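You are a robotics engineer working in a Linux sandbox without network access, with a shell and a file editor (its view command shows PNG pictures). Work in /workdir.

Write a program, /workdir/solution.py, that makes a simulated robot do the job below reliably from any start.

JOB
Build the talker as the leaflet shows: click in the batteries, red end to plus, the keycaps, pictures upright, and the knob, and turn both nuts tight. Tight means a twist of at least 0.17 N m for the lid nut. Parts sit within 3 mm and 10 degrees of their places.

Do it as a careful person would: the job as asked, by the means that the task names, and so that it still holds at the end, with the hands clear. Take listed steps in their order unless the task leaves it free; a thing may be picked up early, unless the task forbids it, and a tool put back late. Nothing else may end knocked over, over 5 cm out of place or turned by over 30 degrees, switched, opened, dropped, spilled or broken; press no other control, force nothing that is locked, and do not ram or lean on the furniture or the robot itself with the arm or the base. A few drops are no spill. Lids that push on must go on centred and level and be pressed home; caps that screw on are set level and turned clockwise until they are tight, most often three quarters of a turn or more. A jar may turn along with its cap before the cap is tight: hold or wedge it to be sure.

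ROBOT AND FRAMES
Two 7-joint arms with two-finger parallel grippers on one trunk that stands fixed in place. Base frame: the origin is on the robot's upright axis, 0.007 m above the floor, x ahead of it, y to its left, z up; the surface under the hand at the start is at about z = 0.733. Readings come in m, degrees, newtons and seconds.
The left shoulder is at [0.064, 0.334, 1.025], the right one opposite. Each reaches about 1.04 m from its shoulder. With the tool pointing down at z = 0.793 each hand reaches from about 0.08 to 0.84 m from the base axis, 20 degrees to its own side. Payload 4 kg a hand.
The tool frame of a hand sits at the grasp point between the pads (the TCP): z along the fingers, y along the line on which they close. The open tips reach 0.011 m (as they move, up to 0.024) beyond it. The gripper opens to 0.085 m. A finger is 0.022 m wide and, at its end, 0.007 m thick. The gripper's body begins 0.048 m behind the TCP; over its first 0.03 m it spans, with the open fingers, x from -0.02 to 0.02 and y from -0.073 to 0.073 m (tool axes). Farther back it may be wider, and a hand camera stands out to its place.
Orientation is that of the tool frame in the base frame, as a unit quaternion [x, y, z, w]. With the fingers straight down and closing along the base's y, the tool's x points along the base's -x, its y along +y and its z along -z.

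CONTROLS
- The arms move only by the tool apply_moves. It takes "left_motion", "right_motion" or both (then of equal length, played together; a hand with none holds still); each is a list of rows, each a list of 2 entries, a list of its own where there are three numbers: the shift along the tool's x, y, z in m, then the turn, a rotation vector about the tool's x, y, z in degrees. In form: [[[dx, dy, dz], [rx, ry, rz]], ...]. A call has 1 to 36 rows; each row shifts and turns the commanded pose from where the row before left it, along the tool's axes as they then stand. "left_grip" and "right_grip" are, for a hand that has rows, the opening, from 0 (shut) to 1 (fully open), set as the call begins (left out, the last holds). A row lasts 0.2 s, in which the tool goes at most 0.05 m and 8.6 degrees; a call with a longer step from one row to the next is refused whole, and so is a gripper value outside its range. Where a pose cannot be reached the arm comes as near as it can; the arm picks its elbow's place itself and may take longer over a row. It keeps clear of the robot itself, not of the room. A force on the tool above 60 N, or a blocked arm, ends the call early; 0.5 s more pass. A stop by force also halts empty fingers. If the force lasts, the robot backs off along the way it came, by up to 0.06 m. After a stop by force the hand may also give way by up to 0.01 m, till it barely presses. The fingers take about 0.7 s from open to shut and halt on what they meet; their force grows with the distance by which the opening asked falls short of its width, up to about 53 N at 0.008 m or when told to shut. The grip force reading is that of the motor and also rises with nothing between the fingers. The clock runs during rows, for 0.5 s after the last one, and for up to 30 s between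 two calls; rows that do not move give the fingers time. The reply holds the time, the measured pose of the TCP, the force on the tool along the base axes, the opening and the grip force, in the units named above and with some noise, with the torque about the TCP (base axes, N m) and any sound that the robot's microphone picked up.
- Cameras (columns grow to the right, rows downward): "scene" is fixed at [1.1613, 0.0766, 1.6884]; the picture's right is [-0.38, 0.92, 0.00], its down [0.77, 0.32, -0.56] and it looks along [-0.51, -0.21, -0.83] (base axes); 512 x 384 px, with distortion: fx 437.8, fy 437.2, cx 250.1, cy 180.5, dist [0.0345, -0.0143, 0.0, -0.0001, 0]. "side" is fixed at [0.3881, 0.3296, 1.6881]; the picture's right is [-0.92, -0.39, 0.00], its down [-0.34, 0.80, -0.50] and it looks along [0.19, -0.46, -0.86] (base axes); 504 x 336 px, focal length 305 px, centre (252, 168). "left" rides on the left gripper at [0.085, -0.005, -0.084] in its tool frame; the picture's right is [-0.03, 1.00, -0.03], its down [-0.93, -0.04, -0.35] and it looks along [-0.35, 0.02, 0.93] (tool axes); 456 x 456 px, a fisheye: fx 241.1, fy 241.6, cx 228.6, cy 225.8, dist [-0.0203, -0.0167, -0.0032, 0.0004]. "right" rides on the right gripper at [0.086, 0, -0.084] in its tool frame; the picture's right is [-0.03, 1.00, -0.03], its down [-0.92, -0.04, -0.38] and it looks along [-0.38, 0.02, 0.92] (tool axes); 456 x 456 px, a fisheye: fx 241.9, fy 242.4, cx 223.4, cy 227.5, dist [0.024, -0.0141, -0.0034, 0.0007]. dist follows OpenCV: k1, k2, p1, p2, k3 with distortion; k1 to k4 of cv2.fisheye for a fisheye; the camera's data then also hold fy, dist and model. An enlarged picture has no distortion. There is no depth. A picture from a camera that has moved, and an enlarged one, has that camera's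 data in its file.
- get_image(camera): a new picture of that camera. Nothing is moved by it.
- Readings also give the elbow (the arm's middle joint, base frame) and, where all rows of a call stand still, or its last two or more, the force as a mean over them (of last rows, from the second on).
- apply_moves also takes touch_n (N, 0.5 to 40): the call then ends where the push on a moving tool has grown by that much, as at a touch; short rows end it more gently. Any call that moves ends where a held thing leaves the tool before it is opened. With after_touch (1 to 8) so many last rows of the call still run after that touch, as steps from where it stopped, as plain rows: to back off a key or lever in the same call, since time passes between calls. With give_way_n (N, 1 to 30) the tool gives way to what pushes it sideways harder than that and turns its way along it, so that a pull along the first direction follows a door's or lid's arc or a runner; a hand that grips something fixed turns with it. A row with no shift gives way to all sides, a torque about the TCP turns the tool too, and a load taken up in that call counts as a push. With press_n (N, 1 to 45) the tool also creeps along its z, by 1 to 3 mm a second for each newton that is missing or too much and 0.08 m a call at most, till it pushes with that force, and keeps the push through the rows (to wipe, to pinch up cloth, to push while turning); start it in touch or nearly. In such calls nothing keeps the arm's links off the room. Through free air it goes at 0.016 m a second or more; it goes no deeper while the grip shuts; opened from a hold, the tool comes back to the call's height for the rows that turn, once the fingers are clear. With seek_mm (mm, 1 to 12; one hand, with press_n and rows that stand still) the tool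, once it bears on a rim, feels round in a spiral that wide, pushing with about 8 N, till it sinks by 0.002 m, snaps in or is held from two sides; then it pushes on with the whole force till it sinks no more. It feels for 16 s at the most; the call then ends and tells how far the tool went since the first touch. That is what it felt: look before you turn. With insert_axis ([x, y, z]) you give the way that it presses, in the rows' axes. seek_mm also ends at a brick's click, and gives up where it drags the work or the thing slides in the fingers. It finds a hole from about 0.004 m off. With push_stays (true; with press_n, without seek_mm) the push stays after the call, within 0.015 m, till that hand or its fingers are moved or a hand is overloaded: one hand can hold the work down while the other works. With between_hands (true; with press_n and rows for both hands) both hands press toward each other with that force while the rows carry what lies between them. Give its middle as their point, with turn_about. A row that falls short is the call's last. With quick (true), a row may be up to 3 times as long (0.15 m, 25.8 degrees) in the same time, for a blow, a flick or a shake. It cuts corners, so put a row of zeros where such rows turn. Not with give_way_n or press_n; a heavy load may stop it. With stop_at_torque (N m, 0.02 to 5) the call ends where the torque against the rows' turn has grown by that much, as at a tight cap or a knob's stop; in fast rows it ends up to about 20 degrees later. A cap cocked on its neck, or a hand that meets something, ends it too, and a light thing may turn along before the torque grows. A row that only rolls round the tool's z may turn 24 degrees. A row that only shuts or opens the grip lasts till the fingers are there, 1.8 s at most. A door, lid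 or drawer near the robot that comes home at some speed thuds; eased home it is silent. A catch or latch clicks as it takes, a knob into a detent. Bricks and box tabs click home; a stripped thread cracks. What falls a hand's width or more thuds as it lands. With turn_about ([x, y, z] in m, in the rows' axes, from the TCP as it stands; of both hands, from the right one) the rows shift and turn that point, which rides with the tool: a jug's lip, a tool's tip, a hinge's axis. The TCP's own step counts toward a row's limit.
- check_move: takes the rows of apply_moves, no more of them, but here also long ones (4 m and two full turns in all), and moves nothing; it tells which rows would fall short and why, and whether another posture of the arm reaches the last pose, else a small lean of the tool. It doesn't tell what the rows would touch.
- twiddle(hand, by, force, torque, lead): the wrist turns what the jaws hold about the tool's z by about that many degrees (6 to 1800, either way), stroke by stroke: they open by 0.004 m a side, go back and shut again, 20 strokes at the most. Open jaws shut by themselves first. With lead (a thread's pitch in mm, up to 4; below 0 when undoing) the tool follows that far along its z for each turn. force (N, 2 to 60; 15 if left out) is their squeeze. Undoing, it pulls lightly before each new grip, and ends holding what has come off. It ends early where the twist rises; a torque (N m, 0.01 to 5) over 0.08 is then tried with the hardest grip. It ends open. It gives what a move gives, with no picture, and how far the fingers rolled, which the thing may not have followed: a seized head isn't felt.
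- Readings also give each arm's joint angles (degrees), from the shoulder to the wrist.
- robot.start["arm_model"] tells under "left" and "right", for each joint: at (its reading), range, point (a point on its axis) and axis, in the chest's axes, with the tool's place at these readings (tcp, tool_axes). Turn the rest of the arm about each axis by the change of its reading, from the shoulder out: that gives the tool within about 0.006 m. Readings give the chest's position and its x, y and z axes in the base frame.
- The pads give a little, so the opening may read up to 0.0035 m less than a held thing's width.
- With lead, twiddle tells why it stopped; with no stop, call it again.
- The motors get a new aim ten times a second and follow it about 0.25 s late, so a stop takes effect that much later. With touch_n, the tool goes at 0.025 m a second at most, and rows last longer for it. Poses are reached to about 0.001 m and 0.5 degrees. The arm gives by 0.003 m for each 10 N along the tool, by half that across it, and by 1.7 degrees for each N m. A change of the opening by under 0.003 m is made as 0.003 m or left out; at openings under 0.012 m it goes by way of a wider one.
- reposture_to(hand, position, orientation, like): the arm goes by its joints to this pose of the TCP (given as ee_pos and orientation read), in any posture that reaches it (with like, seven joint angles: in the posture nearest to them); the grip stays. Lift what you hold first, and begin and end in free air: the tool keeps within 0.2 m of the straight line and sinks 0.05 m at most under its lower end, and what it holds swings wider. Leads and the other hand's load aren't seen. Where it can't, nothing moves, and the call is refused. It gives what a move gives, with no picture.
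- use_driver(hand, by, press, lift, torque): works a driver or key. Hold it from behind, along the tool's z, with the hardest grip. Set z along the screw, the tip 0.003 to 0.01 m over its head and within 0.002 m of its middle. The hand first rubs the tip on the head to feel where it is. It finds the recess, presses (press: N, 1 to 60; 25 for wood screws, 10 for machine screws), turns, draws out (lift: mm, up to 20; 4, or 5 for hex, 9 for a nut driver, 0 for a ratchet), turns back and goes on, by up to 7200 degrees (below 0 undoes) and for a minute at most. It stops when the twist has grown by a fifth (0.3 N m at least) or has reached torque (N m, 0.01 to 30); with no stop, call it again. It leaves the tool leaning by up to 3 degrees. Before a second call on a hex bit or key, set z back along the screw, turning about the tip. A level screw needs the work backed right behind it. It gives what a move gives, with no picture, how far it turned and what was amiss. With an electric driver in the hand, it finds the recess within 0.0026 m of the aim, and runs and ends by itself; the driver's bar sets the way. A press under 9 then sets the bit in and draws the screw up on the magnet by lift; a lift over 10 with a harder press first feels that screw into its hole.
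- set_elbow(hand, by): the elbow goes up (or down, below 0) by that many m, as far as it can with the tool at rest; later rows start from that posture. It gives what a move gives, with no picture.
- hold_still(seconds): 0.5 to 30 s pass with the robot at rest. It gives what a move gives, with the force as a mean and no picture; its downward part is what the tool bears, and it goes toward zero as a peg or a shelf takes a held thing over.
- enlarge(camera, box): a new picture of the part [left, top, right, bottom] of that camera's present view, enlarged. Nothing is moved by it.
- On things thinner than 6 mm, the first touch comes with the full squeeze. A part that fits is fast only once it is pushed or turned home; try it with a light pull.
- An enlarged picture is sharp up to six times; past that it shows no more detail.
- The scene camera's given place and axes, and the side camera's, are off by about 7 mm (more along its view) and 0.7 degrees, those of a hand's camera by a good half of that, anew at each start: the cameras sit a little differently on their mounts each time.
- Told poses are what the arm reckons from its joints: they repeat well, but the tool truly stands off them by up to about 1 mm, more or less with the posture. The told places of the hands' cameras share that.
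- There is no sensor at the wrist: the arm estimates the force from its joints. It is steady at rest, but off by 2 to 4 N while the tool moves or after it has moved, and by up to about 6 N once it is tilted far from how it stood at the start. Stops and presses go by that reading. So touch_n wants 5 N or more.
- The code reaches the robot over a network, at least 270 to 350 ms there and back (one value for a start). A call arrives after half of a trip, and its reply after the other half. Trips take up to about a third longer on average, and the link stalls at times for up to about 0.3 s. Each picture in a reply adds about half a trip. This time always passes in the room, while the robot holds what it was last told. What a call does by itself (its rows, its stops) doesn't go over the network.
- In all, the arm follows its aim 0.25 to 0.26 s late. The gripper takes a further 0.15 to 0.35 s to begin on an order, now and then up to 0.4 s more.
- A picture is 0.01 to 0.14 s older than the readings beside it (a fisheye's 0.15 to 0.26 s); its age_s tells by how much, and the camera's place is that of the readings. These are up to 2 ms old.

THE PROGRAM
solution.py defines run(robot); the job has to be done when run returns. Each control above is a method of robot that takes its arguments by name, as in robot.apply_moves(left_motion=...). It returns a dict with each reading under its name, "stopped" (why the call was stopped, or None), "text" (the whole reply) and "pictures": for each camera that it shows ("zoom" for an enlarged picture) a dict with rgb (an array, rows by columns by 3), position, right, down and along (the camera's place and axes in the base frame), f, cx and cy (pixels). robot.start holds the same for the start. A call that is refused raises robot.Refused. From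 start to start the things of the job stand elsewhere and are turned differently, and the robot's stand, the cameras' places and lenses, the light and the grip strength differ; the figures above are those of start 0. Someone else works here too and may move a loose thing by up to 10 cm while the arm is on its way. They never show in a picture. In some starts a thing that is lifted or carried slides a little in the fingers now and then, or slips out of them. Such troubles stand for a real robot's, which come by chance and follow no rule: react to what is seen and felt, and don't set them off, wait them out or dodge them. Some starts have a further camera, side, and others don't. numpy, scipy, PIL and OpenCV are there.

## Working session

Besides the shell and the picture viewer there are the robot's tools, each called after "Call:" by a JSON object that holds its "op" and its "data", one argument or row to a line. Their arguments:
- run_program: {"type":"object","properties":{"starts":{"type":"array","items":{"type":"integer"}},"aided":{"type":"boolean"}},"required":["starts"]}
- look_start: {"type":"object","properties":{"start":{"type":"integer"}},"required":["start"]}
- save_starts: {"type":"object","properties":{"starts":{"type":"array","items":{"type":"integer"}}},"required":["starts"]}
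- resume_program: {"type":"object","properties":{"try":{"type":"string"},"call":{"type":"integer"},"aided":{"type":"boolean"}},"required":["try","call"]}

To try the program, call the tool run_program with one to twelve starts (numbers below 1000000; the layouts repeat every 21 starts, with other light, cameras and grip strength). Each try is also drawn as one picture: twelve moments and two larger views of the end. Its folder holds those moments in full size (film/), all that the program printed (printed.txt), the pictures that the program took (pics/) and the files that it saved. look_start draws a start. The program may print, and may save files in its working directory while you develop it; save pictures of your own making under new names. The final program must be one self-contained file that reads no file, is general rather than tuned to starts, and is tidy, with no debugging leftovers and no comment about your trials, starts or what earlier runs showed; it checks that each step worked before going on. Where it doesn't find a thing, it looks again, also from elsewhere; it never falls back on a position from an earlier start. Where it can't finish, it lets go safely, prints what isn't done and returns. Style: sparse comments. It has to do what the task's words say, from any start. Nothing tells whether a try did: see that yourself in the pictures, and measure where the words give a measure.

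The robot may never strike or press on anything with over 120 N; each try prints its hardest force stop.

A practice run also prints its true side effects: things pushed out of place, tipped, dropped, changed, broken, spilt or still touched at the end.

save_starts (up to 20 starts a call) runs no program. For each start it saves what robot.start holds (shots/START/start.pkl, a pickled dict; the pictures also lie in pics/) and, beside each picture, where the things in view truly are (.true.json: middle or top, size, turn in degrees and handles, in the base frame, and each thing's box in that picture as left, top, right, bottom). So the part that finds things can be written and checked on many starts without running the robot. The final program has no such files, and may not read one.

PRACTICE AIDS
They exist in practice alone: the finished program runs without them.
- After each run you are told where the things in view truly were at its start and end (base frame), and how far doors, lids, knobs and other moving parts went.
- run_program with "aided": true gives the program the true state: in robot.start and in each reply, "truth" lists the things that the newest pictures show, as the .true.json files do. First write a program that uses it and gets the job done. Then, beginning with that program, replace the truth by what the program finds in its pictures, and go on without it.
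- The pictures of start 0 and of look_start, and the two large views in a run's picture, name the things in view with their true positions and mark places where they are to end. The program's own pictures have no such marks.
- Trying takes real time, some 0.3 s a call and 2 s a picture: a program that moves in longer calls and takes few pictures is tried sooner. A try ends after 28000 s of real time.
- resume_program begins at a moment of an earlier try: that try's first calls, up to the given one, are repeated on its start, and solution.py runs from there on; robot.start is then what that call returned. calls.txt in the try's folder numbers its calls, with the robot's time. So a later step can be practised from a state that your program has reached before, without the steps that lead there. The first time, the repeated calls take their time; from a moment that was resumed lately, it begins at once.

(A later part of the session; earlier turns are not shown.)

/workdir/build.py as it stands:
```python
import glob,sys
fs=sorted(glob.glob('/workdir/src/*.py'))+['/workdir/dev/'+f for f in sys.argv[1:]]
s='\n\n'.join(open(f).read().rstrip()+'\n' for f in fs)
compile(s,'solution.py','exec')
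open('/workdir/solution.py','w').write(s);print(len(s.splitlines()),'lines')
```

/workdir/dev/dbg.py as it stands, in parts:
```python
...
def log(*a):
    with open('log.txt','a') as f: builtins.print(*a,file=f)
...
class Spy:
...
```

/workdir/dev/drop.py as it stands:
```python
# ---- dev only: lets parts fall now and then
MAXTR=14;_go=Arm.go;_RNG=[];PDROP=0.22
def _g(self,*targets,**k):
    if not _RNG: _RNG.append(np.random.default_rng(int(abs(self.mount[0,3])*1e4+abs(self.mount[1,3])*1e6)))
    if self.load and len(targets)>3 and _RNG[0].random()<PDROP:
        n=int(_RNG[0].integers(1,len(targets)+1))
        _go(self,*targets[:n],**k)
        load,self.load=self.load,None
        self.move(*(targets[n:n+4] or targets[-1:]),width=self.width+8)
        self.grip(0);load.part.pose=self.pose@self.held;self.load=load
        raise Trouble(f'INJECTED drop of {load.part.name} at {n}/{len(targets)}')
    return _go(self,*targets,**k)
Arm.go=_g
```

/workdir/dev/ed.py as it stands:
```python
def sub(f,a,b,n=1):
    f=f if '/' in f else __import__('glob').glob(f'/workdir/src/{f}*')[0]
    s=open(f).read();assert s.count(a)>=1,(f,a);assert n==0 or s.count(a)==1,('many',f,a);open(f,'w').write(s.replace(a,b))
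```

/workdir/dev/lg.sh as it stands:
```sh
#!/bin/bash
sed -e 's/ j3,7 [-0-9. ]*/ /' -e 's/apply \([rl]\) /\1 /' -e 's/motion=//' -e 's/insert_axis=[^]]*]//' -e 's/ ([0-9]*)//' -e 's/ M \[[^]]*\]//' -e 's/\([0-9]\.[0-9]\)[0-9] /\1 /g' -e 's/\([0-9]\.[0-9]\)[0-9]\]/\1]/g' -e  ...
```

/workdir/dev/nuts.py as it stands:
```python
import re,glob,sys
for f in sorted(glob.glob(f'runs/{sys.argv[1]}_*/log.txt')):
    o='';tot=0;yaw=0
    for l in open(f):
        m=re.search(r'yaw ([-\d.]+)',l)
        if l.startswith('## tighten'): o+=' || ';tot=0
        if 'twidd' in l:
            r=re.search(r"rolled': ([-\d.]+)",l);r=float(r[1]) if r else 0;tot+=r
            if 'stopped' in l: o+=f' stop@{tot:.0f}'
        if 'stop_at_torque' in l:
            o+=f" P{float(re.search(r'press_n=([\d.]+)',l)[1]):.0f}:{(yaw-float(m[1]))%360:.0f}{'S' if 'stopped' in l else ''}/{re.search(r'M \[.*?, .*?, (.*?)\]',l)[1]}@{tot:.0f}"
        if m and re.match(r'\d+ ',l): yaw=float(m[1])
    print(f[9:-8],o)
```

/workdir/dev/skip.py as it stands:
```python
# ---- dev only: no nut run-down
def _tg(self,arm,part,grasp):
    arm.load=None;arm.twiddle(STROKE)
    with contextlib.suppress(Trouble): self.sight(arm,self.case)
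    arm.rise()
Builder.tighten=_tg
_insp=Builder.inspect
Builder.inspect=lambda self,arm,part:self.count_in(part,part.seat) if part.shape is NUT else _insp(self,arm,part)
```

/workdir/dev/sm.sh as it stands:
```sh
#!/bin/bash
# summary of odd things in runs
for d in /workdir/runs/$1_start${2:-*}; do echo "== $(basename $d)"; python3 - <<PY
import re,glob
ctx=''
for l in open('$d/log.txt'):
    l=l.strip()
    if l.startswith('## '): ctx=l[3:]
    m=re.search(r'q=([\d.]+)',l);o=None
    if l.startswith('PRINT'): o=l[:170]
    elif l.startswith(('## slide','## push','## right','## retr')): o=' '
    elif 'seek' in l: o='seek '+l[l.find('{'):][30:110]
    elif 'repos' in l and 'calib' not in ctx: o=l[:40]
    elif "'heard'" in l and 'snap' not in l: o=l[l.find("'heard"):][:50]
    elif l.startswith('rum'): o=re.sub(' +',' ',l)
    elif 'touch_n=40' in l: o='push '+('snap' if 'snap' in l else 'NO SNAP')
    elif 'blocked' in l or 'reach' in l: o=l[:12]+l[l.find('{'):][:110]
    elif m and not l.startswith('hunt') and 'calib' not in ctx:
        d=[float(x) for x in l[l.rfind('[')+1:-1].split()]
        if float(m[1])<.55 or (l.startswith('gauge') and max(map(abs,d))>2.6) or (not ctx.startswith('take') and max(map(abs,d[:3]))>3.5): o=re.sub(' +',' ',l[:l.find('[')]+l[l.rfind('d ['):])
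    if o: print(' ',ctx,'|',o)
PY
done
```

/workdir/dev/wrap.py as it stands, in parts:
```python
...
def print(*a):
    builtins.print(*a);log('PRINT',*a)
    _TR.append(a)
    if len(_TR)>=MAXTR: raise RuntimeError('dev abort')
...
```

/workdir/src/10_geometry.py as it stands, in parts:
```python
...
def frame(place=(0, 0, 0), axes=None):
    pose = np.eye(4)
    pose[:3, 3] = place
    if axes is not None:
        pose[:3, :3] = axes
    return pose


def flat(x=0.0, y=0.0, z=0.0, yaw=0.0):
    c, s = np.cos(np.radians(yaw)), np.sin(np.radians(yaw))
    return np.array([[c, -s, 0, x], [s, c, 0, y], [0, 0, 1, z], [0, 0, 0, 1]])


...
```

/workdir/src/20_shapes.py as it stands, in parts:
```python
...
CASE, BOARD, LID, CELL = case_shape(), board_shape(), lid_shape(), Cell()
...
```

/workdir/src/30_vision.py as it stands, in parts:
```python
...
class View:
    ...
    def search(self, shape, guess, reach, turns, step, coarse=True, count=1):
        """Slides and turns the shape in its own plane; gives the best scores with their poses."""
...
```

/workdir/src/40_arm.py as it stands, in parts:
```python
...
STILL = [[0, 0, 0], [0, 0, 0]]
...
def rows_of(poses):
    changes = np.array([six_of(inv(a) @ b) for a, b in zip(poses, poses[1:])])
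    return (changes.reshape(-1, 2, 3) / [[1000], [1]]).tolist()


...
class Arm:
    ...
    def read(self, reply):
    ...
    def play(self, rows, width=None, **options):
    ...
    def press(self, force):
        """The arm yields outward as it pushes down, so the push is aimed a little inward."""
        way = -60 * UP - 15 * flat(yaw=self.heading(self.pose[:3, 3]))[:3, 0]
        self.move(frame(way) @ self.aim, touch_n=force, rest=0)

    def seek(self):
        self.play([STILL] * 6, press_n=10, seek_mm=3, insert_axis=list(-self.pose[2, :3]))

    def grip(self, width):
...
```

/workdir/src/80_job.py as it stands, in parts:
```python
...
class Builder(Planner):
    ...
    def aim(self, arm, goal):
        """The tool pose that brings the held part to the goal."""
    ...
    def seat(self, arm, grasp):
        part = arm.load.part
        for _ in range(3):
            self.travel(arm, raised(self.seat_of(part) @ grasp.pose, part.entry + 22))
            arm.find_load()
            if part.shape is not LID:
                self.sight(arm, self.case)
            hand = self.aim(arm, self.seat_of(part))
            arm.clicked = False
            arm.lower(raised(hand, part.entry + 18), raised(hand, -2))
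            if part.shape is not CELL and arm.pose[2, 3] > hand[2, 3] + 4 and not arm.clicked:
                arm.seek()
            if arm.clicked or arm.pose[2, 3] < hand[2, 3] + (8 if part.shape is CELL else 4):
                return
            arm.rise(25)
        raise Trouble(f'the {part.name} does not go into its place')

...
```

```bash
cd /workdir; python3 dev/nuts.py 040; bash dev/sm.sh 040 | cut -c1-170; bash dev/lg.sh 040 10 | awk '/advance yes/{f=1} /advance no/{f=0} f' | tail -16 | cut -c1-150
```

```text
start10  ||  stop@1420 P13:21/0.26@1420 stop@1420 P13:6S/-0.16@1420 ||  stop@1421 P13:21/0.39@1421 stop@1421 P13:21/0.37@1421
start11  ||  stop@1420 P18:9S/-0.08@1420 stop@1420 P18:3S/-0.17@1420 ||  stop@1420 P18:17S/-0.09@1420 P18:5S/0.37@1430
start18  ||  stop@1420 P14:14S/0.14@1420 stop@1420 P14:3S/0.02@1420 ||  stop@1420 P14:19S/-0.13@1420 stop@1420 P14:1S/-0.28@1420
start9  ||  stop@1470 P12:22/0.16@1470 stop@1471 P12:22/0.25@1471 ||  stop@1420 P12:22/0.25@1420 stop@1420 P12:22/0.11@1420
== 040_start10
  slide_case battery call 65 |  
  seat left spin30 tilt29 w38 call 102 | gauge q=0.95 d [-0.08 -0.52 1.84 -0.35 -0.1 -5.44]
  seat right spin270 tilt-15 w36 call 181 | seek e first touch': [-0.0056, 0.0087, -0.0001]}
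  seat left spin90 tilt-8 w36 call 195 | fit44 no q=0.73 d [-0.87 4.19 -1.29 3.39 0.37 -0.3 ]
  seat left spin90 tilt-8 w36 call 195 | gauge q=0.93 d [-0.71 0.24 -4.49 2.16 0.17 -0.15]
  seat left spin90 tilt-8 w36 call 195 | fit45 other q=0.77 d [-5.64 -5.12 -0.17 0. 0.01 -3.15]
  click_in left knob call 490 | PRINT The talker is built.
== 040_start11
  slide_case battery call 53 |  
  seat left spin0 tilt15 w36 call 145 | seek  first touch': [0.0027, -0.0007, 0.0]}
  seat right spin90 tilt0 w36 call 159 | seek (right hand): it sank and bears again, or is held from two sides; the commanded 
  seat right spin90 tilt0 w36 call 171 | seek e first touch': [0.0011, -0.0009, 0.0]}
  straddle right nut spin0 tilt0 w24 call 325 | fit88 other q=0.77 d [ 2.13 -5.41 0.15 -0. -0. -3.04]
  straddle right nut spin0 tilt0 w24 call 446 | fit128 other q=0.80 d [ 3.95 12.95 -0.07 0. 0. -8.91]
  seat left spin30 tilt22 w25.5 call 466 | seek  first touch': [-0.0033, -0.0018, 0.0]}
  click_in left knob call 471 | PRINT The talker is built.
== 040_start18
  seat right spin150 tilt15 w38 call 93 | gauge q=0.94 d [ 0.82 -0.06 -0.57 -0.36 -0.09 3.99]
  seat right spin0 tilt0 w36 call 133 | seek e first touch': [0.0007, 0.0003, 0.0]}
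  seat left spin90 tilt15 w36 call 159 | gauge q=0.85 d [ 0.08 -0.39 -3.82 -0.77 0.02 0.29]
  seat right spin90 tilt0 w36 call 184 | seek e first touch': [0.0019, -0.0009, 0.0]}
  slide_case nut call 207 |  
  click_in right knob call 466 | PRINT The talker is built.
== 040_start9
  seat left spin30 tilt8 w38 call 94 | gauge q=0.91 d [-0.15 0.06 0.06 0.27 0.05 -5.11]
  seat right spin120 tilt22 w25.5 call 490 | seek (right hand): it sank and bears again, or is held from two sides; the commanded 
  click_in right knob call 495 | PRINT The talker is built.
177 406.6 r 36 grip=0.565 [599.5 -338.3 821.3 y-76.6 t14.8] F [-0.2 -0.6 0.6] w 48.1 0.0 
 fit40 yes q=0.9 [600.1 -334.8 747.4 y13.4 t0.0] d [ 1.5 0.2 -0.1 -0. 0. 0.0]
179 409.8 r touch_n=8 2 [601.0 -337.4 776.0 y-76.6 t14.8] F [1.9 -0.9 0.9] w 48.1 0.0 
180 411.9 r 1 grip=0.0 [600.7 -337.9 776.2 y-76.5 t15.2] F [1.6 -0.9 1.2] w 36.0 29.4 
181 412.8 r 1 [600.3 -337.8 796.1 y-76.5 t15.1] F [0.6 0.4 0.0] w 36.0 30.2 
## seat right spin270 tilt-15 w36 call 181
182 421.0 r 36 [617.2 166.1 832.0 y-167.2 t15.0] F [1.9 0.1 0.8] w 36.0 29.8 
 fit41 yes q=0.9 [620.2 166.5 803.5 y-77.8 t0.2] d [ 0.0 0.0 0.2 0.3 -0.0 -0.5]
 gauge q=0.9 [620.2 166.5 803.5 y-77.8 t0.2] d [ 0.0 0.0 0.2 0.3 -0.1 -0.5]
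 fit42 other q=0.7 [683.9 126.5 747.3 y-77.2 t0.0] d [-0.2 -0.1 -0.2 0. 0. -0.0]
185 425.6 r touch_n=8 2 [617.0 167.3 805.2 y-166.5 t15.1] F [0.4 -1.7 1.1] w 36.0 29.6 {STOP2} 
186 433.4 r press_n=10 seek_mm=3 6 [611.2 175.7 801.2 y-167.0 t15.3] F [0.4 -5.6 10.7] w 36.0 29.8 {'the right tool went since the first touch': [-0.0
## click_in right yes keycap call 186
187 436.1 r touch_n=38 2 [611.3 175.2 798.2 y-167.5 t17.4] F [-3.3 -2.4 4.9] w 36.0 29.8 {STOP2 'heard': 'snap' 'stopped in row 2 (right hand)': "the 
188 437.9 r 1 grip=0.482 [611.2 175.0 798.1 y-167.4 t17.4] F [-0.5 0.0 1.7] w 41.2 0.0 
189 439.3 r 3 [611.8 176.0 843.0 y-167.4 t17.4] F [1.3 -0.9 1.4] w 41.2 0.1 
```

View /workdir/runs/040_start10/film.png

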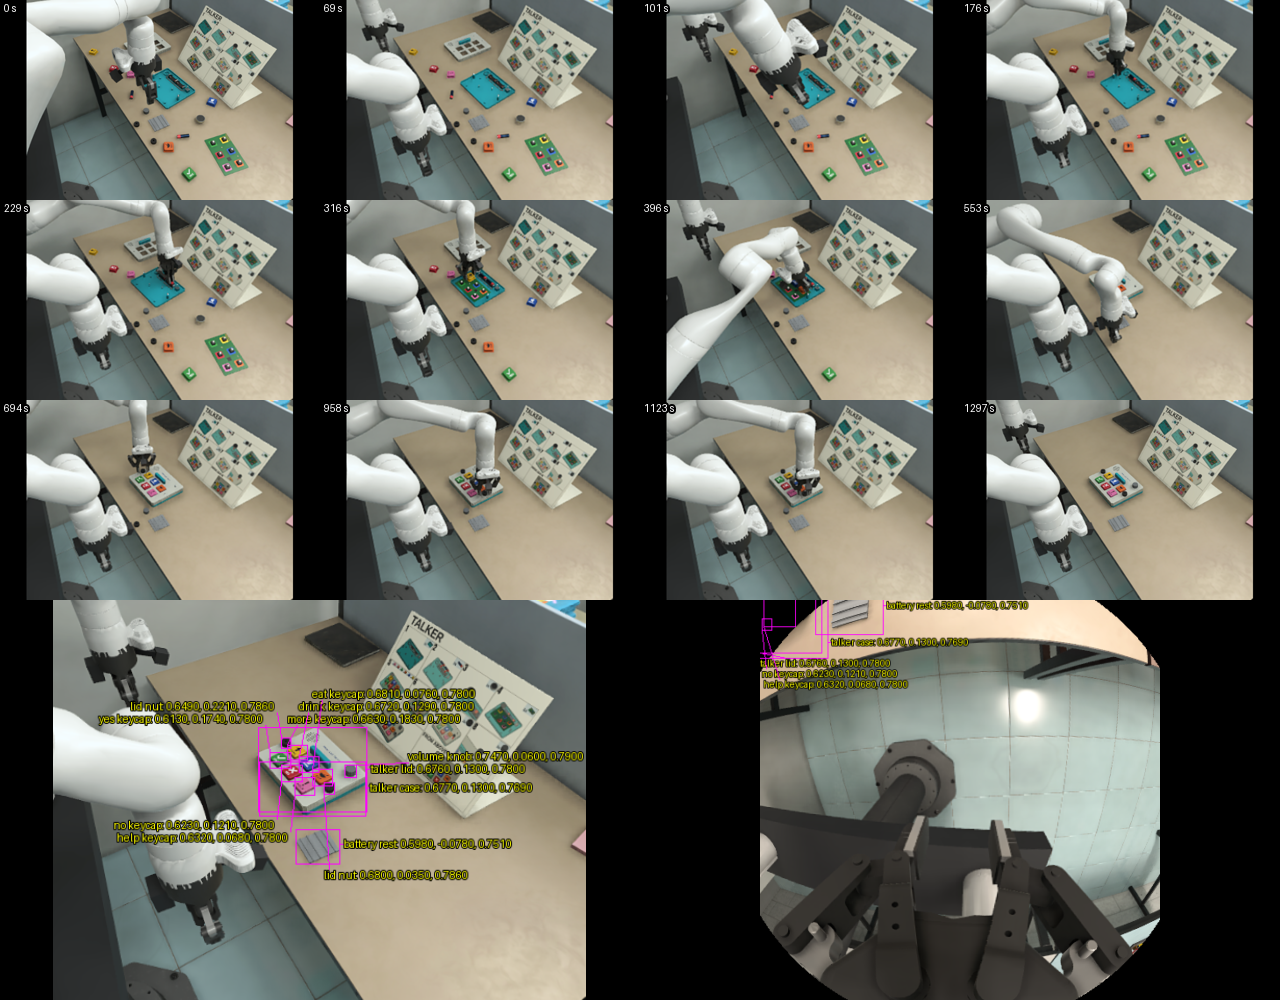

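```bash
cd /workdir && python3 - <<'E'
import re,glob
import numpy as np
np.set_printoptions(suppress=True,precision=1)
def P(l):
    m=re.search(r'\[([-\d.]+) ([-\d.]+) ([-\d.]+) yaw ([-\d.]+) tilt ([-\d.]+)\]',l);return np.array([float(x) for x in m.groups()])
n=0
for f in sorted(glob.glob('runs/03[18]_*/log.txt')+glob.glob('runs/040_*/log.txt')):
    L=open(f).read().split('\n');adv=''
    for i,l in enumerate(L):
        if l.startswith('####'): adv=l.split()[2]
        if l.startswith('## seat'): n+=1
        if 'seek_mm' in l:
            a,b=P(L[i-1]),P(l)
            print(f[5:16],l.split()[0],adv,'tilt%.0f'%a[4],(b-a)[:3],'%.1fs'%(float(l.split()[1])-float(L[i-1].split()[1])),re.search(r'F (\[.*?\])',l)[1],(re.search(r'hand\): (.{25})',l) or ['',''])[1])
print(n)
E
```

```text
031_start2/ 172 more tilt8 [-1.4 -1.6 -6. ] 4.6s [1.6, -0.5, 1.4] it sank and bears again, 
031_start2/ 189 drink tilt0 [ 1.2 -0.7 -3.2] 17.6s [2.0, 2.0, 6.6] 
031_start20 200 drink tilt15 [-0.8 -0.4 -5.1] 3.1s [-1.4, -2.6, 2.1] it sank and bears again, 
031_start20 250 no tilt0 [-0.2 -0.7 -4.8] 3.0s [-0.6, -0.1, 1.8] it sank and bears again, 
031_start20 267 help tilt0 [ 0.   0.8 -4.7] 2.8s [-1.1, -0.3, 1.1] it sank and bears again, 
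031_start3/ 230 yes tilt0 [-3.7  2.5 -3.8] 7.4s [-2.3, 2.7, 0.2] it sank and bears again, 
031_start4/ 197 eat tilt15 [ 0.4  0.7 -4.8] 3.6s [0.1, 2.7, -0.8] it sank and bears again, 
031_start4/ 304 knob tilt22 [-1.3 -0.2 -5.2] 3.2s [-1.8, 0.3, 3.8] it sank and bears again, 
031_start5/ 176 eat tilt0 [ 0.5 -0.8 -3.2] 17.7s [1.3, 4.5, 6.5] 
031_start5/ 282 knob tilt8 [-1.2 -1.4 -5.2] 4.2s [-0.3, -0.5, 2.0] it sank and bears again, 
031_start7/ 296 eat tilt0 [ 0.2 -3.1 -3.4] 17.6s [1.8, 3.6, 5.0] 
031_start7/ 325 yes tilt8 [ 0.   0.6 -4.3] 2.3s [-0.5, -0.1, 0.6] it sank and bears again, 
031_start8/ 196 yes tilt8 [ 0.   0.2 -4.8] 3.2s [-1.8, -0.7, 0.3] it sank and bears again, 
031_start8/ 229 help tilt0 [-0.5  0.8 -4.7] 2.9s [-0.8, 0.2, 0.0] it sank and bears again, 
031_start8/ 287 knob tilt0 [-1.7 -0.5 -6.1] 4.6s [-1.5, -0.2, 1.0] it sank and bears again, 
038_start10 157 speaker tilt29 [ 1.7  8.4 -5.3] 9.7s [-9.9, 2.3, 8.6] 
038_start11 151 eat tilt15 [-0.4  0.6 -6.8] 3.0s [2.2, 0.3, 0.5] it sank and bears again, 
038_start11 227 nut tilt0 [-1.5 -2.  -2.3] 17.6s [0.6, 3.1, 7.9] 
038_start12 127 more tilt15 [-3.8  0.5 -3.5] 9.2s [1.3, -2.6, 0.8] it sank and bears again, 
038_start15 117 more tilt0 [-0.5 -0.2 -4.3] 2.6s [-0.5, 0.0, 1.0] it sank and bears again, 
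038_start15 165 yes tilt8 [ 1.3  2.1 -4. ] 17.8s [0.4, 1.7, 7.9] 
038_start15 178 no tilt0 [ 3.   8.5 -3.8] 13.2s [0.6, -1.1, 8.8] 
038_start15 508 knob tilt0 [-0.4  0.6 -5.2] 3.5s [1.2, -1.1, 2.5] it sank and bears again, 
038_start16 571 knob tilt15 [-1.3 -0.1 -6.2] 3.4s [0.3, -0.1, 1.3] it sank and bears again, 
038_start17 144 board tilt22 [-0.4 -0.8 -4.9] 3.0s [0.8, 1.9, -0.6] it sank and bears again, 
038_start17 584 knob tilt15 [-1.4 -1.  -5.2] 5.1s [0.8, 1.3, 1.0] it sank and bears again, 
038_start19 185 yes tilt15 [-1.   1.  -3.5] 17.9s [-4.7, -4.3, 9.7] 
038_start6/ 505 knob tilt0 [-0.6 -0.3 -6.3] 4.9s [0.1, 0.9, 1.7] it sank and bears again, 
040_start10 186 yes tilt15 [-5.8  8.4 -4. ] 7.8s [0.4, -5.6, 10.7] 
040_start11 150 eat tilt15 [ 2.8 -0.3 -4. ] 17.6s [0.3, 4.8, 8.0] 
040_start11 164 yes tilt0 [-0.1  0.1 -4.5] 2.8s [2.0, -1.6, 2.4] it sank and bears again, 
040_start11 176 no tilt0 [ 1.2 -0.5 -3.5] 17.6s [-0.8, 2.5, 8.1] 
040_start11 471 knob tilt22 [-3.2 -1.6 -5.3] 17.9s [6.6, 1.2, 5.8] 
040_start18 138 drink tilt0 [ 0.4  0.1 -3.9] 17.7s [0.0, 5.6, 6.1] 
040_start18 189 help tilt0 [ 1.8 -0.7 -3.6] 17.8s [2.5, 5.1, 6.0] 
040_start9/ 495 knob tilt22 [-3.5 -5.  -8.3] 17.0s [-0.3, -0.3, -0.5] it sank and bears again, 
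297
```

```bash
cd /workdir && cat > dev/hs.py <<'E'
import re,glob,collections,sys
import numpy as np
np.set_printoptions(suppress=True,precision=1,linewidth=220)
def P(l):
    m=re.search(r'\[([-\d.]+) ([-\d.]+) ([-\d.]+) yaw ([-\d.]+) tilt ([-\d.]+)\]',l);return np.array([float(x) for x in m.groups()])
Z=dict(battery=17.45,speaker=5.9,board=11.7,key=24,lid=12.4,nut=34,knob=33)
H=collections.defaultdict(list);S=collections.defaultdict(list)
for f in sorted(sum((glob.glob(f'runs/{a}_*/log.txt') for a in sys.argv[1:]),[])):
    L=open(f).read().split('\n');adv='';h=None
    for i,l in enumerate(L):
        if l.startswith('####'): adv=l.split()[2];adv=adv if adv in Z else 'key'
        if ' other q' in l or ' CASE q' in l: h=P(l)[2]
        if l.startswith('## seat'):
            try:
                j=next(k for k in range(i,i+8) if 'touch_n=8' in L[k]);g=next(k for k in range(i,j) if 'gauge' in L[k])
            except Exception: continue
            off=P(L[g])[2]-P(L[g-2])[2]-h-Z[adv]
            H[adv].append(P(L[j])[2]+off)
            if 'seek_mm' in L[j+1]: S[adv].append((round(P(L[j])[2]+off,1),round(P(L[j+1])[2]+off,1),'S' if 'sank' in L[j+1] else '-'))
for k,v in H.items():
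    print(k,dict(sorted(collections.Counter((np.round(np.array(v)*2)/2).tolist()).items())));print('   ',*[f'{a}>{b}{c}' for a,b,c in S[k]])
E
python3 dev/hs.py 031 038 040
```

```text
battery {-2.5: 1, -2.0: 1, 0.5: 2, 1.0: 1, 2.0: 6, 2.5: 1, 3.0: 5, 3.5: 2, 4.0: 6, 4.5: 6, 5.0: 3, 5.5: 4, 6.0: 3, 6.5: 1, 7.0: 1, 9.5: 1, 12.5: 1, 13.5: 1, 14.0: 1}
   
speaker {-1.5: 1, -1.0: 1, -0.5: 4, -0.0: 8, 0.5: 5, 1.0: 1, 2.0: 1, 5.0: 1}
    4.8>-0.5-
board {-1.5: 1, -1.0: 2, -0.5: 8, -0.0: 4, 0.5: 5, 1.5: 1, 4.0: 1}
    3.9>-1.0S
key {-1.0: 3, -0.5: 3, -0.0: 11, 0.5: 9, 1.0: 31, 1.5: 16, 2.0: 7, 2.5: 2, 3.0: 2, 3.5: 4, 4.0: 14, 4.5: 11, 5.0: 5, 5.5: 3, 6.0: 1, 6.5: 1}
    4.5>-1.5S 4.6>1.4- 3.9>-1.2S 5.2>0.4S 3.9>-0.8S 5.0>1.2S 4.7>-0.1S 4.7>1.5- 4.7>1.3- 3.8>-0.5S 4.1>-0.7S 4.1>-0.6S 4.8>-2.0S 5.3>1.8S 4.6>0.3S 5.9>1.9- 5.3>1.5- 3.8>0.3- 5.0>1.0- 5.3>1.3- 3.9>-0.6S 4.7>1.2- 4.6>0.7- 4.7>1.1-
lid {-1.5: 1, -0.5: 1, 0.0: 10, 0.5: 6, 1.0: 2}
   
nut {0.5: 3, 1.0: 8, 1.5: 11, 2.0: 9, 2.5: 4, 3.0: 3, 3.5: 2}
    3.6>1.3-
knob {1.5: 8, 2.0: 3, 5.5: 2, 6.0: 1, 6.5: 1, 7.0: 2, 7.5: 3}
    5.7>0.5S 6.4>1.2S 7.5>1.4S 6.8>1.6S 5.6>-0.6S 6.1>0.9S 7.3>1.0S 7.0>1.7- 7.4>-0.9S
```

```bash
cd /workdir && cat > dev/x14.py <<'E'
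def run(robot):
    robot=Spy(robot)
    side=min(('left','right'),key=lambda s:robot.start[s+'_ee_pos'][2])
    arm=Arm(robot,side)
    p0=arm.pose.copy()
    def tr(tag,r=None):
        print(tag,(arm.pose-p0)[:3,3].round(1),r and r[side+'_ft_force'],arm.clicked)
    for rad in (0,1.5,2.5):
        c=frame((*p0[:2,3],arm.aim[2,3]),p0[:3,:3])
        poses=[frame(rad*np.sin(np.radians(a/4))*flat(yaw=a)[:3,0])@c for a in range(0,721,45 if rad else 120)]
        r=arm.play(rows_of(poses),press_n=10,insert_axis=list(-arm.pose[2,:3]));tr(rad,r)
    arm.press(38);tr('click')
E
python3 build.py dbg.py x14.py
```

```text
1673 lines
```

Call:
{"op": "resume_program", "data": {
  "try": "040_start10",
  "call": 185,
  "aided": true
}}

```text
start 10: the program ran to its end; ended at 439 s after 5 calls; force stops 0; side effects: talker yes is still touched; picture: runs/041_start10/film.png
truly, at the start (base frame, m): talker case middle [0.724, 0.096, 0.769], turned -77.0 degrees; speaker middle [0.764, -0.145, 0.758], turned -119.0 degrees; switch board middle [0.771, -0.319, 0.757], turned -95.0 degrees; talker lid middle [0.765, 0.442, 0.767], turned 8.0 degrees; battery middle [0.55, 0.123, 0.755], turned -117.0 degrees; battery middle [0.658, -0.185, 0.755], turned 162.0 degrees; more keycap middle [0.471, 0.527, 0.756], turned 44.0 degrees; drink keycap middle [0.867, -0.077, 0.756], turned -52.0 degrees; eat keycap middle [0.583, -0.204, 0.756], turned 66.0 degrees; yes keycap middle [0.6, -0.336, 0.756], turned 14.0 degrees; no keycap middle [0.53, 0.339, 0.756], turned 49.0 degrees; help keycap middle [0.596, 0.26, 0.756], turned -111.0 degrees; lid nut middle [0.54, -0.155, 0.754], turned 117.0 degrees; lid nut middle [0.509, -0.048, 0.754], turned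 -122.0 degrees; volume knob middle [0.573, 0.001, 0.756], turned -110.0 degrees; battery rest middle [0.598, -0.078, 0.751], turned -87.0 degrees
truly, at the end (base frame, m): talker case middle [0.685, 0.126, 0.769], turned -77.0 degrees; speaker middle [0.724, 0.216, 0.764], turned -144.0 degrees; switch board middle [0.656, 0.12, 0.769], turned -78.0 degrees; talker lid middle [0.765, 0.442, 0.767], turned 8.0 degrees; battery middle [0.735, 0.165, 0.765], turned -77.0 degrees; battery middle [0.748, 0.111, 0.765], turned -77.0 degrees; more keycap middle [0.669, 0.178, 0.78], turned -78.0 degrees; drink keycap middle [0.68, 0.125, 0.78], turned -78.0 degrees; eat keycap middle [0.691, 0.072, 0.78], turned -78.0 degrees; yes keycap middle [0.62, 0.168, 0.78], turned -77.0 degrees; no keycap middle [0.53, 0.339, 0.756], turned 49.0 degrees; help keycap middle [0.596, 0.26, 0.756], turned -111.0 degrees; lid nut middle [0.54, -0.155, 0.754], turned 117.0 degrees; lid nut middle [0.509, -0.048, 0.754], turned -122.0 degrees; volume knob middle [0.573, 0.001, 0.756], turned -110.0 degrees; battery rest middle [0.598, -0.078, 0.751], turned -87.0 degrees
0 [-0.2  0.2 -4.1] [-0.4, -0.9, 9.2] False
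1.5 [-0.1  0.4 -4.1] [-1.2, -0.6, 9.7] False
2.5 [ 0.   0.4 -4.1] [-1.3, -0.8, 10.6] False
click [-0.8 -0.2 -6.7] None True
```

Call:
{"op": "resume_program", "data": {
  "try": "040_start11",
  "call": 149,
  "aided": true
}}

```text
start 11: the program ran to its end; ended at 358 s after 5 calls; force stops 0; side effects: talker eat is still touched; picture: runs/042_start11/film.png
truly, at the start (base frame, m): talker case middle [0.708, -0.071, 0.763], turned -90.0 degrees; speaker middle [0.84, -0.136, 0.752], turned -94.0 degrees; switch board middle [0.76, -0.471, 0.752], turned -159.0 degrees; talker lid middle [0.867, 0.31, 0.761], turned 71.0 degrees; battery middle [0.632, -0.214, 0.749], turned -173.0 degrees; battery middle [0.696, -0.244, 0.749], turned 15.0 degrees; more keycap middle [0.707, 0.367, 0.75], turned -5.0 degrees; drink keycap middle [0.479, -0.475, 0.75], turned -23.0 degrees; eat keycap middle [0.668, 0.182, 0.75], turned -102.0 degrees; yes keycap middle [0.618, -0.376, 0.75], turned 28.0 degrees; no keycap middle [0.542, -0.112, 0.75], turned -62.0 degrees; help keycap middle [0.538, -0.344, 0.75], turned -91.0 degrees; lid nut middle [0.684, -0.386, 0.748], turned -145.0 degrees; lid nut middle [0.519, -0.406, 0.748], turned 173.0 degrees; volume knob middle [0.749, 0.159, 0.751], turned 97.0 degrees; battery rest middle [0.546, -0.2, 0.746], turned -86.0 degrees
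truly, at the end (base frame, m): talker case middle [0.649, -0.042, 0.763], turned -66.0 degrees; speaker middle [0.67, 0.053, 0.758], turned -30.0 degrees; switch board middle [0.622, -0.055, 0.764], turned -66.0 degrees; talker lid middle [0.867, 0.31, 0.761], turned 71.0 degrees; battery middle [0.691, 0.006, 0.759], turned -66.0 degrees; battery middle [0.713, -0.045, 0.759], turned -67.0 degrees; more keycap middle [0.622, 0.005, 0.774], turned -66.0 degrees; drink keycap middle [0.644, -0.045, 0.774], turned -66.0 degrees; eat keycap middle [0.667, -0.094, 0.774], turned -66.0 degrees; yes keycap middle [0.618, -0.376, 0.75], turned 28.0 degrees; no keycap middle [0.542, -0.112, 0.75], turned -62.0 degrees; help keycap middle [0.538, -0.344, 0.75], turned -91.0 degrees; lid nut middle [0.684, -0.386, 0.748], turned -145.0 degrees; lid nut middle [0.519, -0.406, 0.748], turned 173.0 degrees; volume knob middle [0.749, 0.159, 0.751], turned 97.0 degrees; battery rest middle [0.546, -0.2, 0.746], turned -86.0 degrees
0 [ 0.   0.3 -4.2] [-2.7, 4.4, 9.6] False
1.5 [ 0.1  0.3 -4.2] [-2.9, 4.6, 9.7] False
2.5 [ 0.9 -0.1 -3.7] [-2.2, 4.0, 10.2] False
click [ 0.4  0.6 -5. ] None True
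```

Call:
{"op": "resume_program", "data": {
  "try": "038_start15",
  "call": 177,
  "aided": true
}}

```text
start 15: the program ran to its end; ended at 460 s after 5 calls; force stops 0; side effects: talker no is still touched; picture: runs/043_start15/film.png
truly, at the start (base frame, m): talker case middle [0.626, 0.175, 0.761], turned 171.0 degrees; speaker middle [0.529, 0.349, 0.75], turned 91.0 degrees; switch board middle [0.772, -0.06, 0.749], turned -58.0 degrees; talker lid middle [0.684, 0.446, 0.759], turned -81.0 degrees; battery middle [0.667, -0.319, 0.747], turned -32.0 degrees; battery middle [0.808, 0.134, 0.747], turned -36.0 degrees; more keycap middle [0.446, 0.472, 0.748], turned 168.0 degrees; drink keycap middle [0.752, -0.23, 0.748], turned 12.0 degrees; eat keycap middle [0.823, -0.345, 0.748], turned -154.0 degrees; yes keycap middle [0.58, -0.214, 0.748], turned 116.0 degrees; no keycap middle [0.513, 0.672, 0.748], turned 121.0 degrees; help keycap middle [0.644, -0.139, 0.748], turned 4.0 degrees; lid nut middle [0.573, -0.153, 0.746], turned 133.0 degrees; lid nut middle [0.828, -0.183, 0.746], turned -101.0 degrees; volume knob middle [0.552, 0.423, 0.748], turned -90.0 degrees; battery rest middle [0.577, 0.01, 0.744], turned -60.0 degrees
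truly, at the end (base frame, m): talker case middle [0.628, 0.177, 0.761], turned 171.0 degrees; speaker middle [0.696, 0.107, 0.756], turned 81.0 degrees; switch board middle [0.633, 0.207, 0.761], turned 170.0 degrees; talker lid middle [0.684, 0.446, 0.759], turned -81.0 degrees; battery middle [0.645, 0.115, 0.757], turned 170.0 degrees; battery middle [0.589, 0.125, 0.757], turned 171.0 degrees; more keycap middle [0.682, 0.172, 0.772], turned 170.0 degrees; drink keycap middle [0.629, 0.182, 0.772], turned 169.0 degrees; eat keycap middle [0.576, 0.192, 0.772], turned 170.0 degrees; yes keycap middle [0.691, 0.222, 0.772], turned 170.0 degrees; no keycap middle [0.638, 0.231, 0.772], turned 170.0 degrees; help keycap middle [0.644, -0.139, 0.748], turned 4.0 degrees; lid nut middle [0.573, -0.153, 0.746], turned 133.0 degrees; lid nut middle [0.828, -0.183, 0.746], turned -101.0 degrees; volume knob middle [0.552, 0.423, 0.748], turned -90.0 degrees; battery rest middle [0.577, 0.01, 0.744], turned -60.0 degrees
0 [-0.6 -0.4 -5.3] [1.4, -2.1, 3.7] True
1.5 [-0.1 -0.4 -5.3] [-2.6, -1.7, 11.4] True
2.5 [-0.1 -0.4 -5.3] [-1.1, -1.3, 9.2] True
click [-0.4 -0.2 -6.9] None True
```

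```bash
cd /workdir/dev && python3 - <<'E'
from ed import sub
sub('40','''    def seek(self):
        self.play([STILL] * 6, press_n=10, seek_mm=3, insert_axis=list(-self.pose[2, :3]))
''','''    def bear_down(self, **options):
        self.play([STILL] * 6, press_n=10, insert_axis=list(-self.pose[2, :3]), **options)
''')
sub('80','''            if part.shape is not CELL and arm.pose[2, 3] > hand[2, 3] + 4 and not arm.clicked:
                arm.seek()
''','''            for options in ({}, {'seek_mm': 3}):
                if part.shape is not CELL and arm.pose[2, 3] > hand[2, 3] + 3.3 and not arm.clicked:
                    arm.bear_down(**options)
''')
E
cd .. && python3 build.py dbg.py wrap.py skip.py drop.py
```

```text
1720 lines
```

Call:
{"op": "run_program", "data": {
  "starts": [0,1,2,3,4,5],
  "aided": true
}}

```text
start 0: the program ran to its end; ended at 989 s after 418 calls; force stops 0; side effects: none; picture: runs/044_start0/film.png
truly, at the start (base frame, m): talker case middle [0.677, -0.195, 0.755], turned -108.0 degrees; speaker middle [0.821, -0.253, 0.744], turned 25.0 degrees; switch board middle [0.802, -0.57, 0.743], turned 164.0 degrees; talker lid middle [0.757, 0.046, 0.752], turned -113.0 degrees; battery middle [0.472, -0.594, 0.74], turned -32.0 degrees; battery middle [0.44, -0.451, 0.74], turned -73.0 degrees; more keycap middle [0.595, -0.458, 0.741], turned 34.0 degrees; drink keycap middle [0.601, -0.643, 0.741], turned -3.0 degrees; eat keycap middle [0.622, 0.123, 0.741], turned -138.0 degrees; yes keycap middle [0.567, -0.557, 0.741], turned 134.0 degrees; no keycap middle [0.531, -0.074, 0.741], turned -60.0 degrees; help keycap middle [0.613, 0.295, 0.741], turned 82.0 degrees; lid nut middle [0.521,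 -0.163, 0.739], turned -37.0 degrees; lid nut middle [0.765, -0.367, 0.739], turned 1.0 degrees; volume knob middle [0.427, -0.547, 0.742], turned -79.0 degrees; battery rest middle [0.49, -0.366, 0.737], turned -86.0 degrees
truly, at the end (base frame, m): talker case middle [0.675, -0.195, 0.755], turned -108.0 degrees; speaker middle [0.755, -0.138, 0.75], turned 50.0 degrees; switch board middle [0.647, -0.186, 0.755], turned -108.0 degrees; talker lid middle [0.675, -0.195, 0.765], turned -108.0 degrees; battery middle [0.722, -0.241, 0.75], turned -108.0 degrees; battery middle [0.739, -0.188, 0.75], turned -108.0 degrees; more keycap middle [0.687, -0.142, 0.765], turned -108.0 degrees; drink keycap middle [0.67, -0.193, 0.765], turned -108.0 degrees; eat keycap middle [0.654, -0.245, 0.765], turned -108.0 degrees; yes keycap middle [0.639, -0.127, 0.765], turned -107.0 degrees; no keycap middle [0.623, -0.178, 0.765], turned -108.0 degrees; help keycap middle [0.606, -0.229, 0.765], turned -108.0 degrees; lid nut middle [0.635, -0.281, 0.776], turned 157.0 degrees; lid nut middle [0.693, -0.102, 0.776], turned -3.0 degrees; volume knob middle [0.706, -0.289, 0.775], turned -49.0 degrees; battery rest middle [0.49, -0.366, 0.737], turned -86.0 degrees
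Trying again: INJECTED drop of eat keycap at 1/13
Trying again: INJECTED drop of no keycap at 1/10
Trying again: the help keycap is not where it was expected
Trying again: INJECTED drop of help keycap at 6/11
The talker is built.

start 1: the program ran to its end; ended at 2830 s after 1208 calls; force stops 0; side effects: none; picture: runs/044_start1/film.png
truly, at the start (base frame, m): talker case middle [0.663, 0.004, 0.77], turned -164.0 degrees; speaker middle [0.533, -0.306, 0.759], turned 58.0 degrees; switch board middle [0.732, -0.218, 0.758], turned 98.0 degrees; talker lid middle [0.766, 0.247, 0.768], turned -92.0 degrees; battery middle [0.866, -0.039, 0.756], turned 91.0 degrees; battery middle [0.617, -0.179, 0.756], turned 12.0 degrees; more keycap middle [0.874, -0.274, 0.757], turned 20.0 degrees; drink keycap middle [0.73, -0.498, 0.757], turned -102.0 degrees; eat keycap middle [0.711, -0.382, 0.757], turned -84.0 degrees; yes keycap middle [0.638, -0.339, 0.757], turned -80.0 degrees; no keycap middle [0.609, 0.348, 0.757], turned 83.0 degrees; help keycap middle [0.822, 0.012, 0.757], turned 15.0 degrees; lid nut middle [0.532, -0.36, 0.755], turned 75.0 degrees; lid nut middle [0.602, 0.226, 0.755], turned -143.0 degrees; volume knob middle [0.625, 0.435, 0.757], turned 29.0 degrees; battery rest middle [0.571, -0.232, 0.753], turned -102.0 degrees
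truly, at the end (base frame, m): 
Trying again: the eat keycap slipped out of the fingers
Trying again: INJECTED drop of eat keycap at 4/7
Trying again: INJECTED drop of help keycap at 4/8
Trying again: not to be seen: help keycap
Trying again: not to be seen: help keycap
Trying again: not to be seen: help keycap
Trying again: not to be seen: help keycap
Trying again: not to be seen: help keycap
Trying again: not to be seen: help keycap
Trying again: not to be seen: help keycap
Trying again: not to be seen: help keycap
Trying again: not to be seen: help keycap
Giving up: ten tries did not do it. Not fitted: help keycap, lid, nut, nut, knob.

start 2: the program ran to its end; ended at 1479 s after 990 calls; force stops 0; side effects: none; picture: runs/044_start2/film.png
truly, at the start (base frame, m): 
truly, at the end (base frame, m): talker case middle [0.68, -0.154, 0.761], turned -98.0 degrees; speaker middle [0.8, -0.164, 0.75], turned -83.0 degrees; switch board middle [0.756, -0.526, 0.749], turned -47.0 degrees; talker lid middle [0.845, 0.186, 0.759], turned 77.0 degrees; battery middle [0.733, -0.191, 0.756], turned -98.0 degrees; battery middle [0.741, -0.135, 0.756], turned -98.0 degrees; more keycap middle [0.765, -0.321, 0.747], turned -128.0 degrees; drink keycap middle [0.652, -0.365, 0.748], turned 160.0 degrees; eat keycap middle [0.587, 0.027, 0.747], turned -24.0 degrees; yes keycap middle [0.66, 0.021, 0.748], turned -8.0 degrees; no keycap middle [0.631, 0.253, 0.747], turned -26.0 degrees; help keycap middle [0.551, -0.165, 0.747], turned 7.0 degrees; lid nut middle [0.519, -0.231, 0.746], turned 35.0 degrees; lid nut middle [0.579, -0.437, 0.746], turned -58.0 degrees; volume knob middle [0.782, -0.022, 0.748], turned 21.0 degrees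; leaflet middle [1.038, -0.159, 0.872], turned -107.0 degrees
Trying again: INJECTED drop of battery at 4/12
Trying again: INJECTED drop of battery at 4/7
Trying again: INJECTED drop of battery at 8/23
Trying again: INJECTED drop of battery at 3/22
Trying again: INJECTED drop of battery at 9/23
Trying again: INJECTED drop of speaker at 5/9
Trying again: not to be seen: speaker
Trying again: the fingers missed the speaker
Trying again: the speaker is not where it was expected
Trying again: the speaker is not where it was expected
Trying again: not to be seen: speaker
Trying again: the fingers missed the speaker
Trying again: the speaker is not where it was expected
Trying again: the fingers missed the speaker
dev abort

start 3: the program ran to its end; ended at 1399 s after 1055 calls; force stops 0; side effects: none; picture: runs/044_start3/film.png
truly, at the start (base frame, m): 
truly, at the end (base frame, m): 
Trying again: the battery is not where it was expected
Trying again: INJECTED drop of speaker at 11/13
Trying again: not to be seen: speaker
Trying again: not to be seen: speaker
Trying again: not to be seen: speaker
Trying again: not to be seen: speaker
Trying again: not to be seen: speaker
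Trying again: not to be seen: speaker
Trying again: not to be seen: speaker
Trying again: not to be seen: speaker
Trying again: not to be seen: speaker
Giving up: ten tries did not do it. Not fitted: speaker, board, more keycap, drink keycap, eat keycap, yes keycap, no keycap, help keycap, lid, nut, nut, knob.

start 4: the program ran to its end; ended at 673 s after 291 calls; force stops 0; side effects: none; picture: runs/044_start4/film.png
truly, at the start (base frame, m): talker case middle [0.722, -0.085, 0.767], turned -84.0 degrees; speaker middle [0.57, 0.204, 0.756], turned 50.0 degrees; switch board middle [0.877, -0.355, 0.755], turned 61.0 degrees; talker lid middle [0.765, 0.241, 0.765], turned -106.0 degrees; battery middle [0.562, -0.031, 0.753], turned -90.0 degrees; battery middle [0.856, -0.213, 0.753], turned 120.0 degrees; more keycap middle [0.707, -0.26, 0.754], turned -177.0 degrees; drink keycap middle [0.773, -0.233, 0.754], turned 155.0 degrees; eat keycap middle [0.801, 0.433, 0.754], turned 25.0 degrees; yes keycap middle [0.703, -0.346, 0.754], turned -38.0 degrees; no keycap middle [0.588, -0.37, 0.754], turned -16.0 degrees; help keycap middle [0.742, -0.439, 0.754], turned 107.0 degrees; lid nut middle [0.596, 0.111, 0.752], turned -8.0 degrees; lid nut middle [0.727, -0.54, 0.752], turned -105.0 degrees; volume knob middle [0.554, 0.292, 0.754], turned -71.0 degrees; battery rest middle [0.605, -0.273, 0.75], turned -80.0 degrees
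truly, at the end (base frame, m): talker case middle [0.645, -0.032, 0.767], turned -74.0 degrees; speaker middle [0.679, 0.059, 0.762], turned 19.0 degrees; switch board middle [0.616, -0.04, 0.767], turned -74.0 degrees; talker lid middle [0.645, -0.033, 0.778], turned -74.0 degrees; battery middle [0.694, 0.009, 0.763], turned -74.0 degrees; battery middle [0.709, -0.045, 0.763], turned -74.0 degrees; more keycap middle [0.626, 0.018, 0.778], turned -74.0 degrees; drink keycap middle [0.641, -0.034, 0.778], turned -74.0 degrees; eat keycap middle [0.655, -0.086, 0.778], turned -73.0 degrees; yes keycap middle [0.578, 0.005, 0.778], turned -74.0 degrees; no keycap middle [0.592, -0.047, 0.778], turned -74.0 degrees; help keycap middle [0.607, -0.099, 0.778], turned -74.0 degrees; lid nut middle [0.608, 0.055, 0.789], turned -77.0 degrees; lid nut middle [0.659, -0.126, 0.789], turned 178.0 degrees; volume knob middle [0.723, -0.094, 0.788], turned -165.0 degrees; battery rest middle [0.605, -0.273, 0.75], turned -80.0 degrees
The talker is built.

start 5: the program ran to its end; ended at 666 s after 296 calls; force stops 0; side effects: none; picture: runs/044_start5/film.png
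truly, at the start (base frame, m): talker case middle [0.706, 0.018, 0.758], turned -80.0 degrees; speaker middle [0.601, -0.303, 0.747], turned 125.0 degrees; switch board middle [0.811, -0.37, 0.746], turned -47.0 degrees; talker lid middle [0.768, 0.263, 0.755], turned 19.0 degrees; battery middle [0.491, -0.064, 0.743], turned -100.0 degrees; battery middle [0.784, -0.166, 0.743], turned 35.0 degrees; more keycap middle [0.514, -0.353, 0.744], turned 147.0 degrees; drink keycap middle [0.583, 0.378, 0.744], turned 155.0 degrees; eat keycap middle [0.517, -0.43, 0.744], turned 8.0 degrees; yes keycap middle [0.544, -0.022, 0.744], turned -109.0 degrees; no keycap middle [0.631, 0.525, 0.744], turned 58.0 degrees; help keycap middle [0.554, 0.188, 0.744], turned -29.0 degrees; lid nut middle [0.637, -0.2, 0.742], turned 97.0 degrees; lid nut middle [0.571, 0.079, 0.742], turned -82.0 degrees; volume knob middle [0.5, -0.269, 0.745], turned -75.0 degrees; battery rest middle [0.558, -0.169, 0.74], turned -105.0 degrees
truly, at the end (base frame, m): talker case middle [0.685, -0.014, 0.758], turned -93.0 degrees; speaker middle [0.748, 0.061, 0.753], turned -137.0 degrees; switch board middle [0.656, -0.013, 0.758], turned -93.0 degrees; talker lid middle [0.686, -0.015, 0.769], turned -93.0 degrees; battery middle [0.742, -0.047, 0.754], turned -93.0 degrees; battery middle [0.745, 0.009, 0.753], turned -94.0 degrees; more keycap middle [0.684, 0.04, 0.769], turned -93.0 degrees; drink keycap middle [0.681, -0.014, 0.769], turned -93.0 degrees; eat keycap middle [0.678, -0.068, 0.768], turned -93.0 degrees; yes keycap middle [0.634, 0.042, 0.768], turned -93.0 degrees; no keycap middle [0.631, -0.012, 0.768], turned -93.0 degrees; help keycap middle [0.628, -0.066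, 0.768], turned -93.0 degrees; lid nut middle [0.668, -0.108, 0.779], turned -49.0 degrees; lid nut middle [0.679, 0.08, 0.779], turned -166.0 degrees; volume knob middle [0.739, -0.098, 0.779], turned -63.0 degrees; battery rest middle [0.558, -0.169, 0.74], turned -105.0 degrees
Trying again: the board slipped out of the fingers
The talker is built.
```

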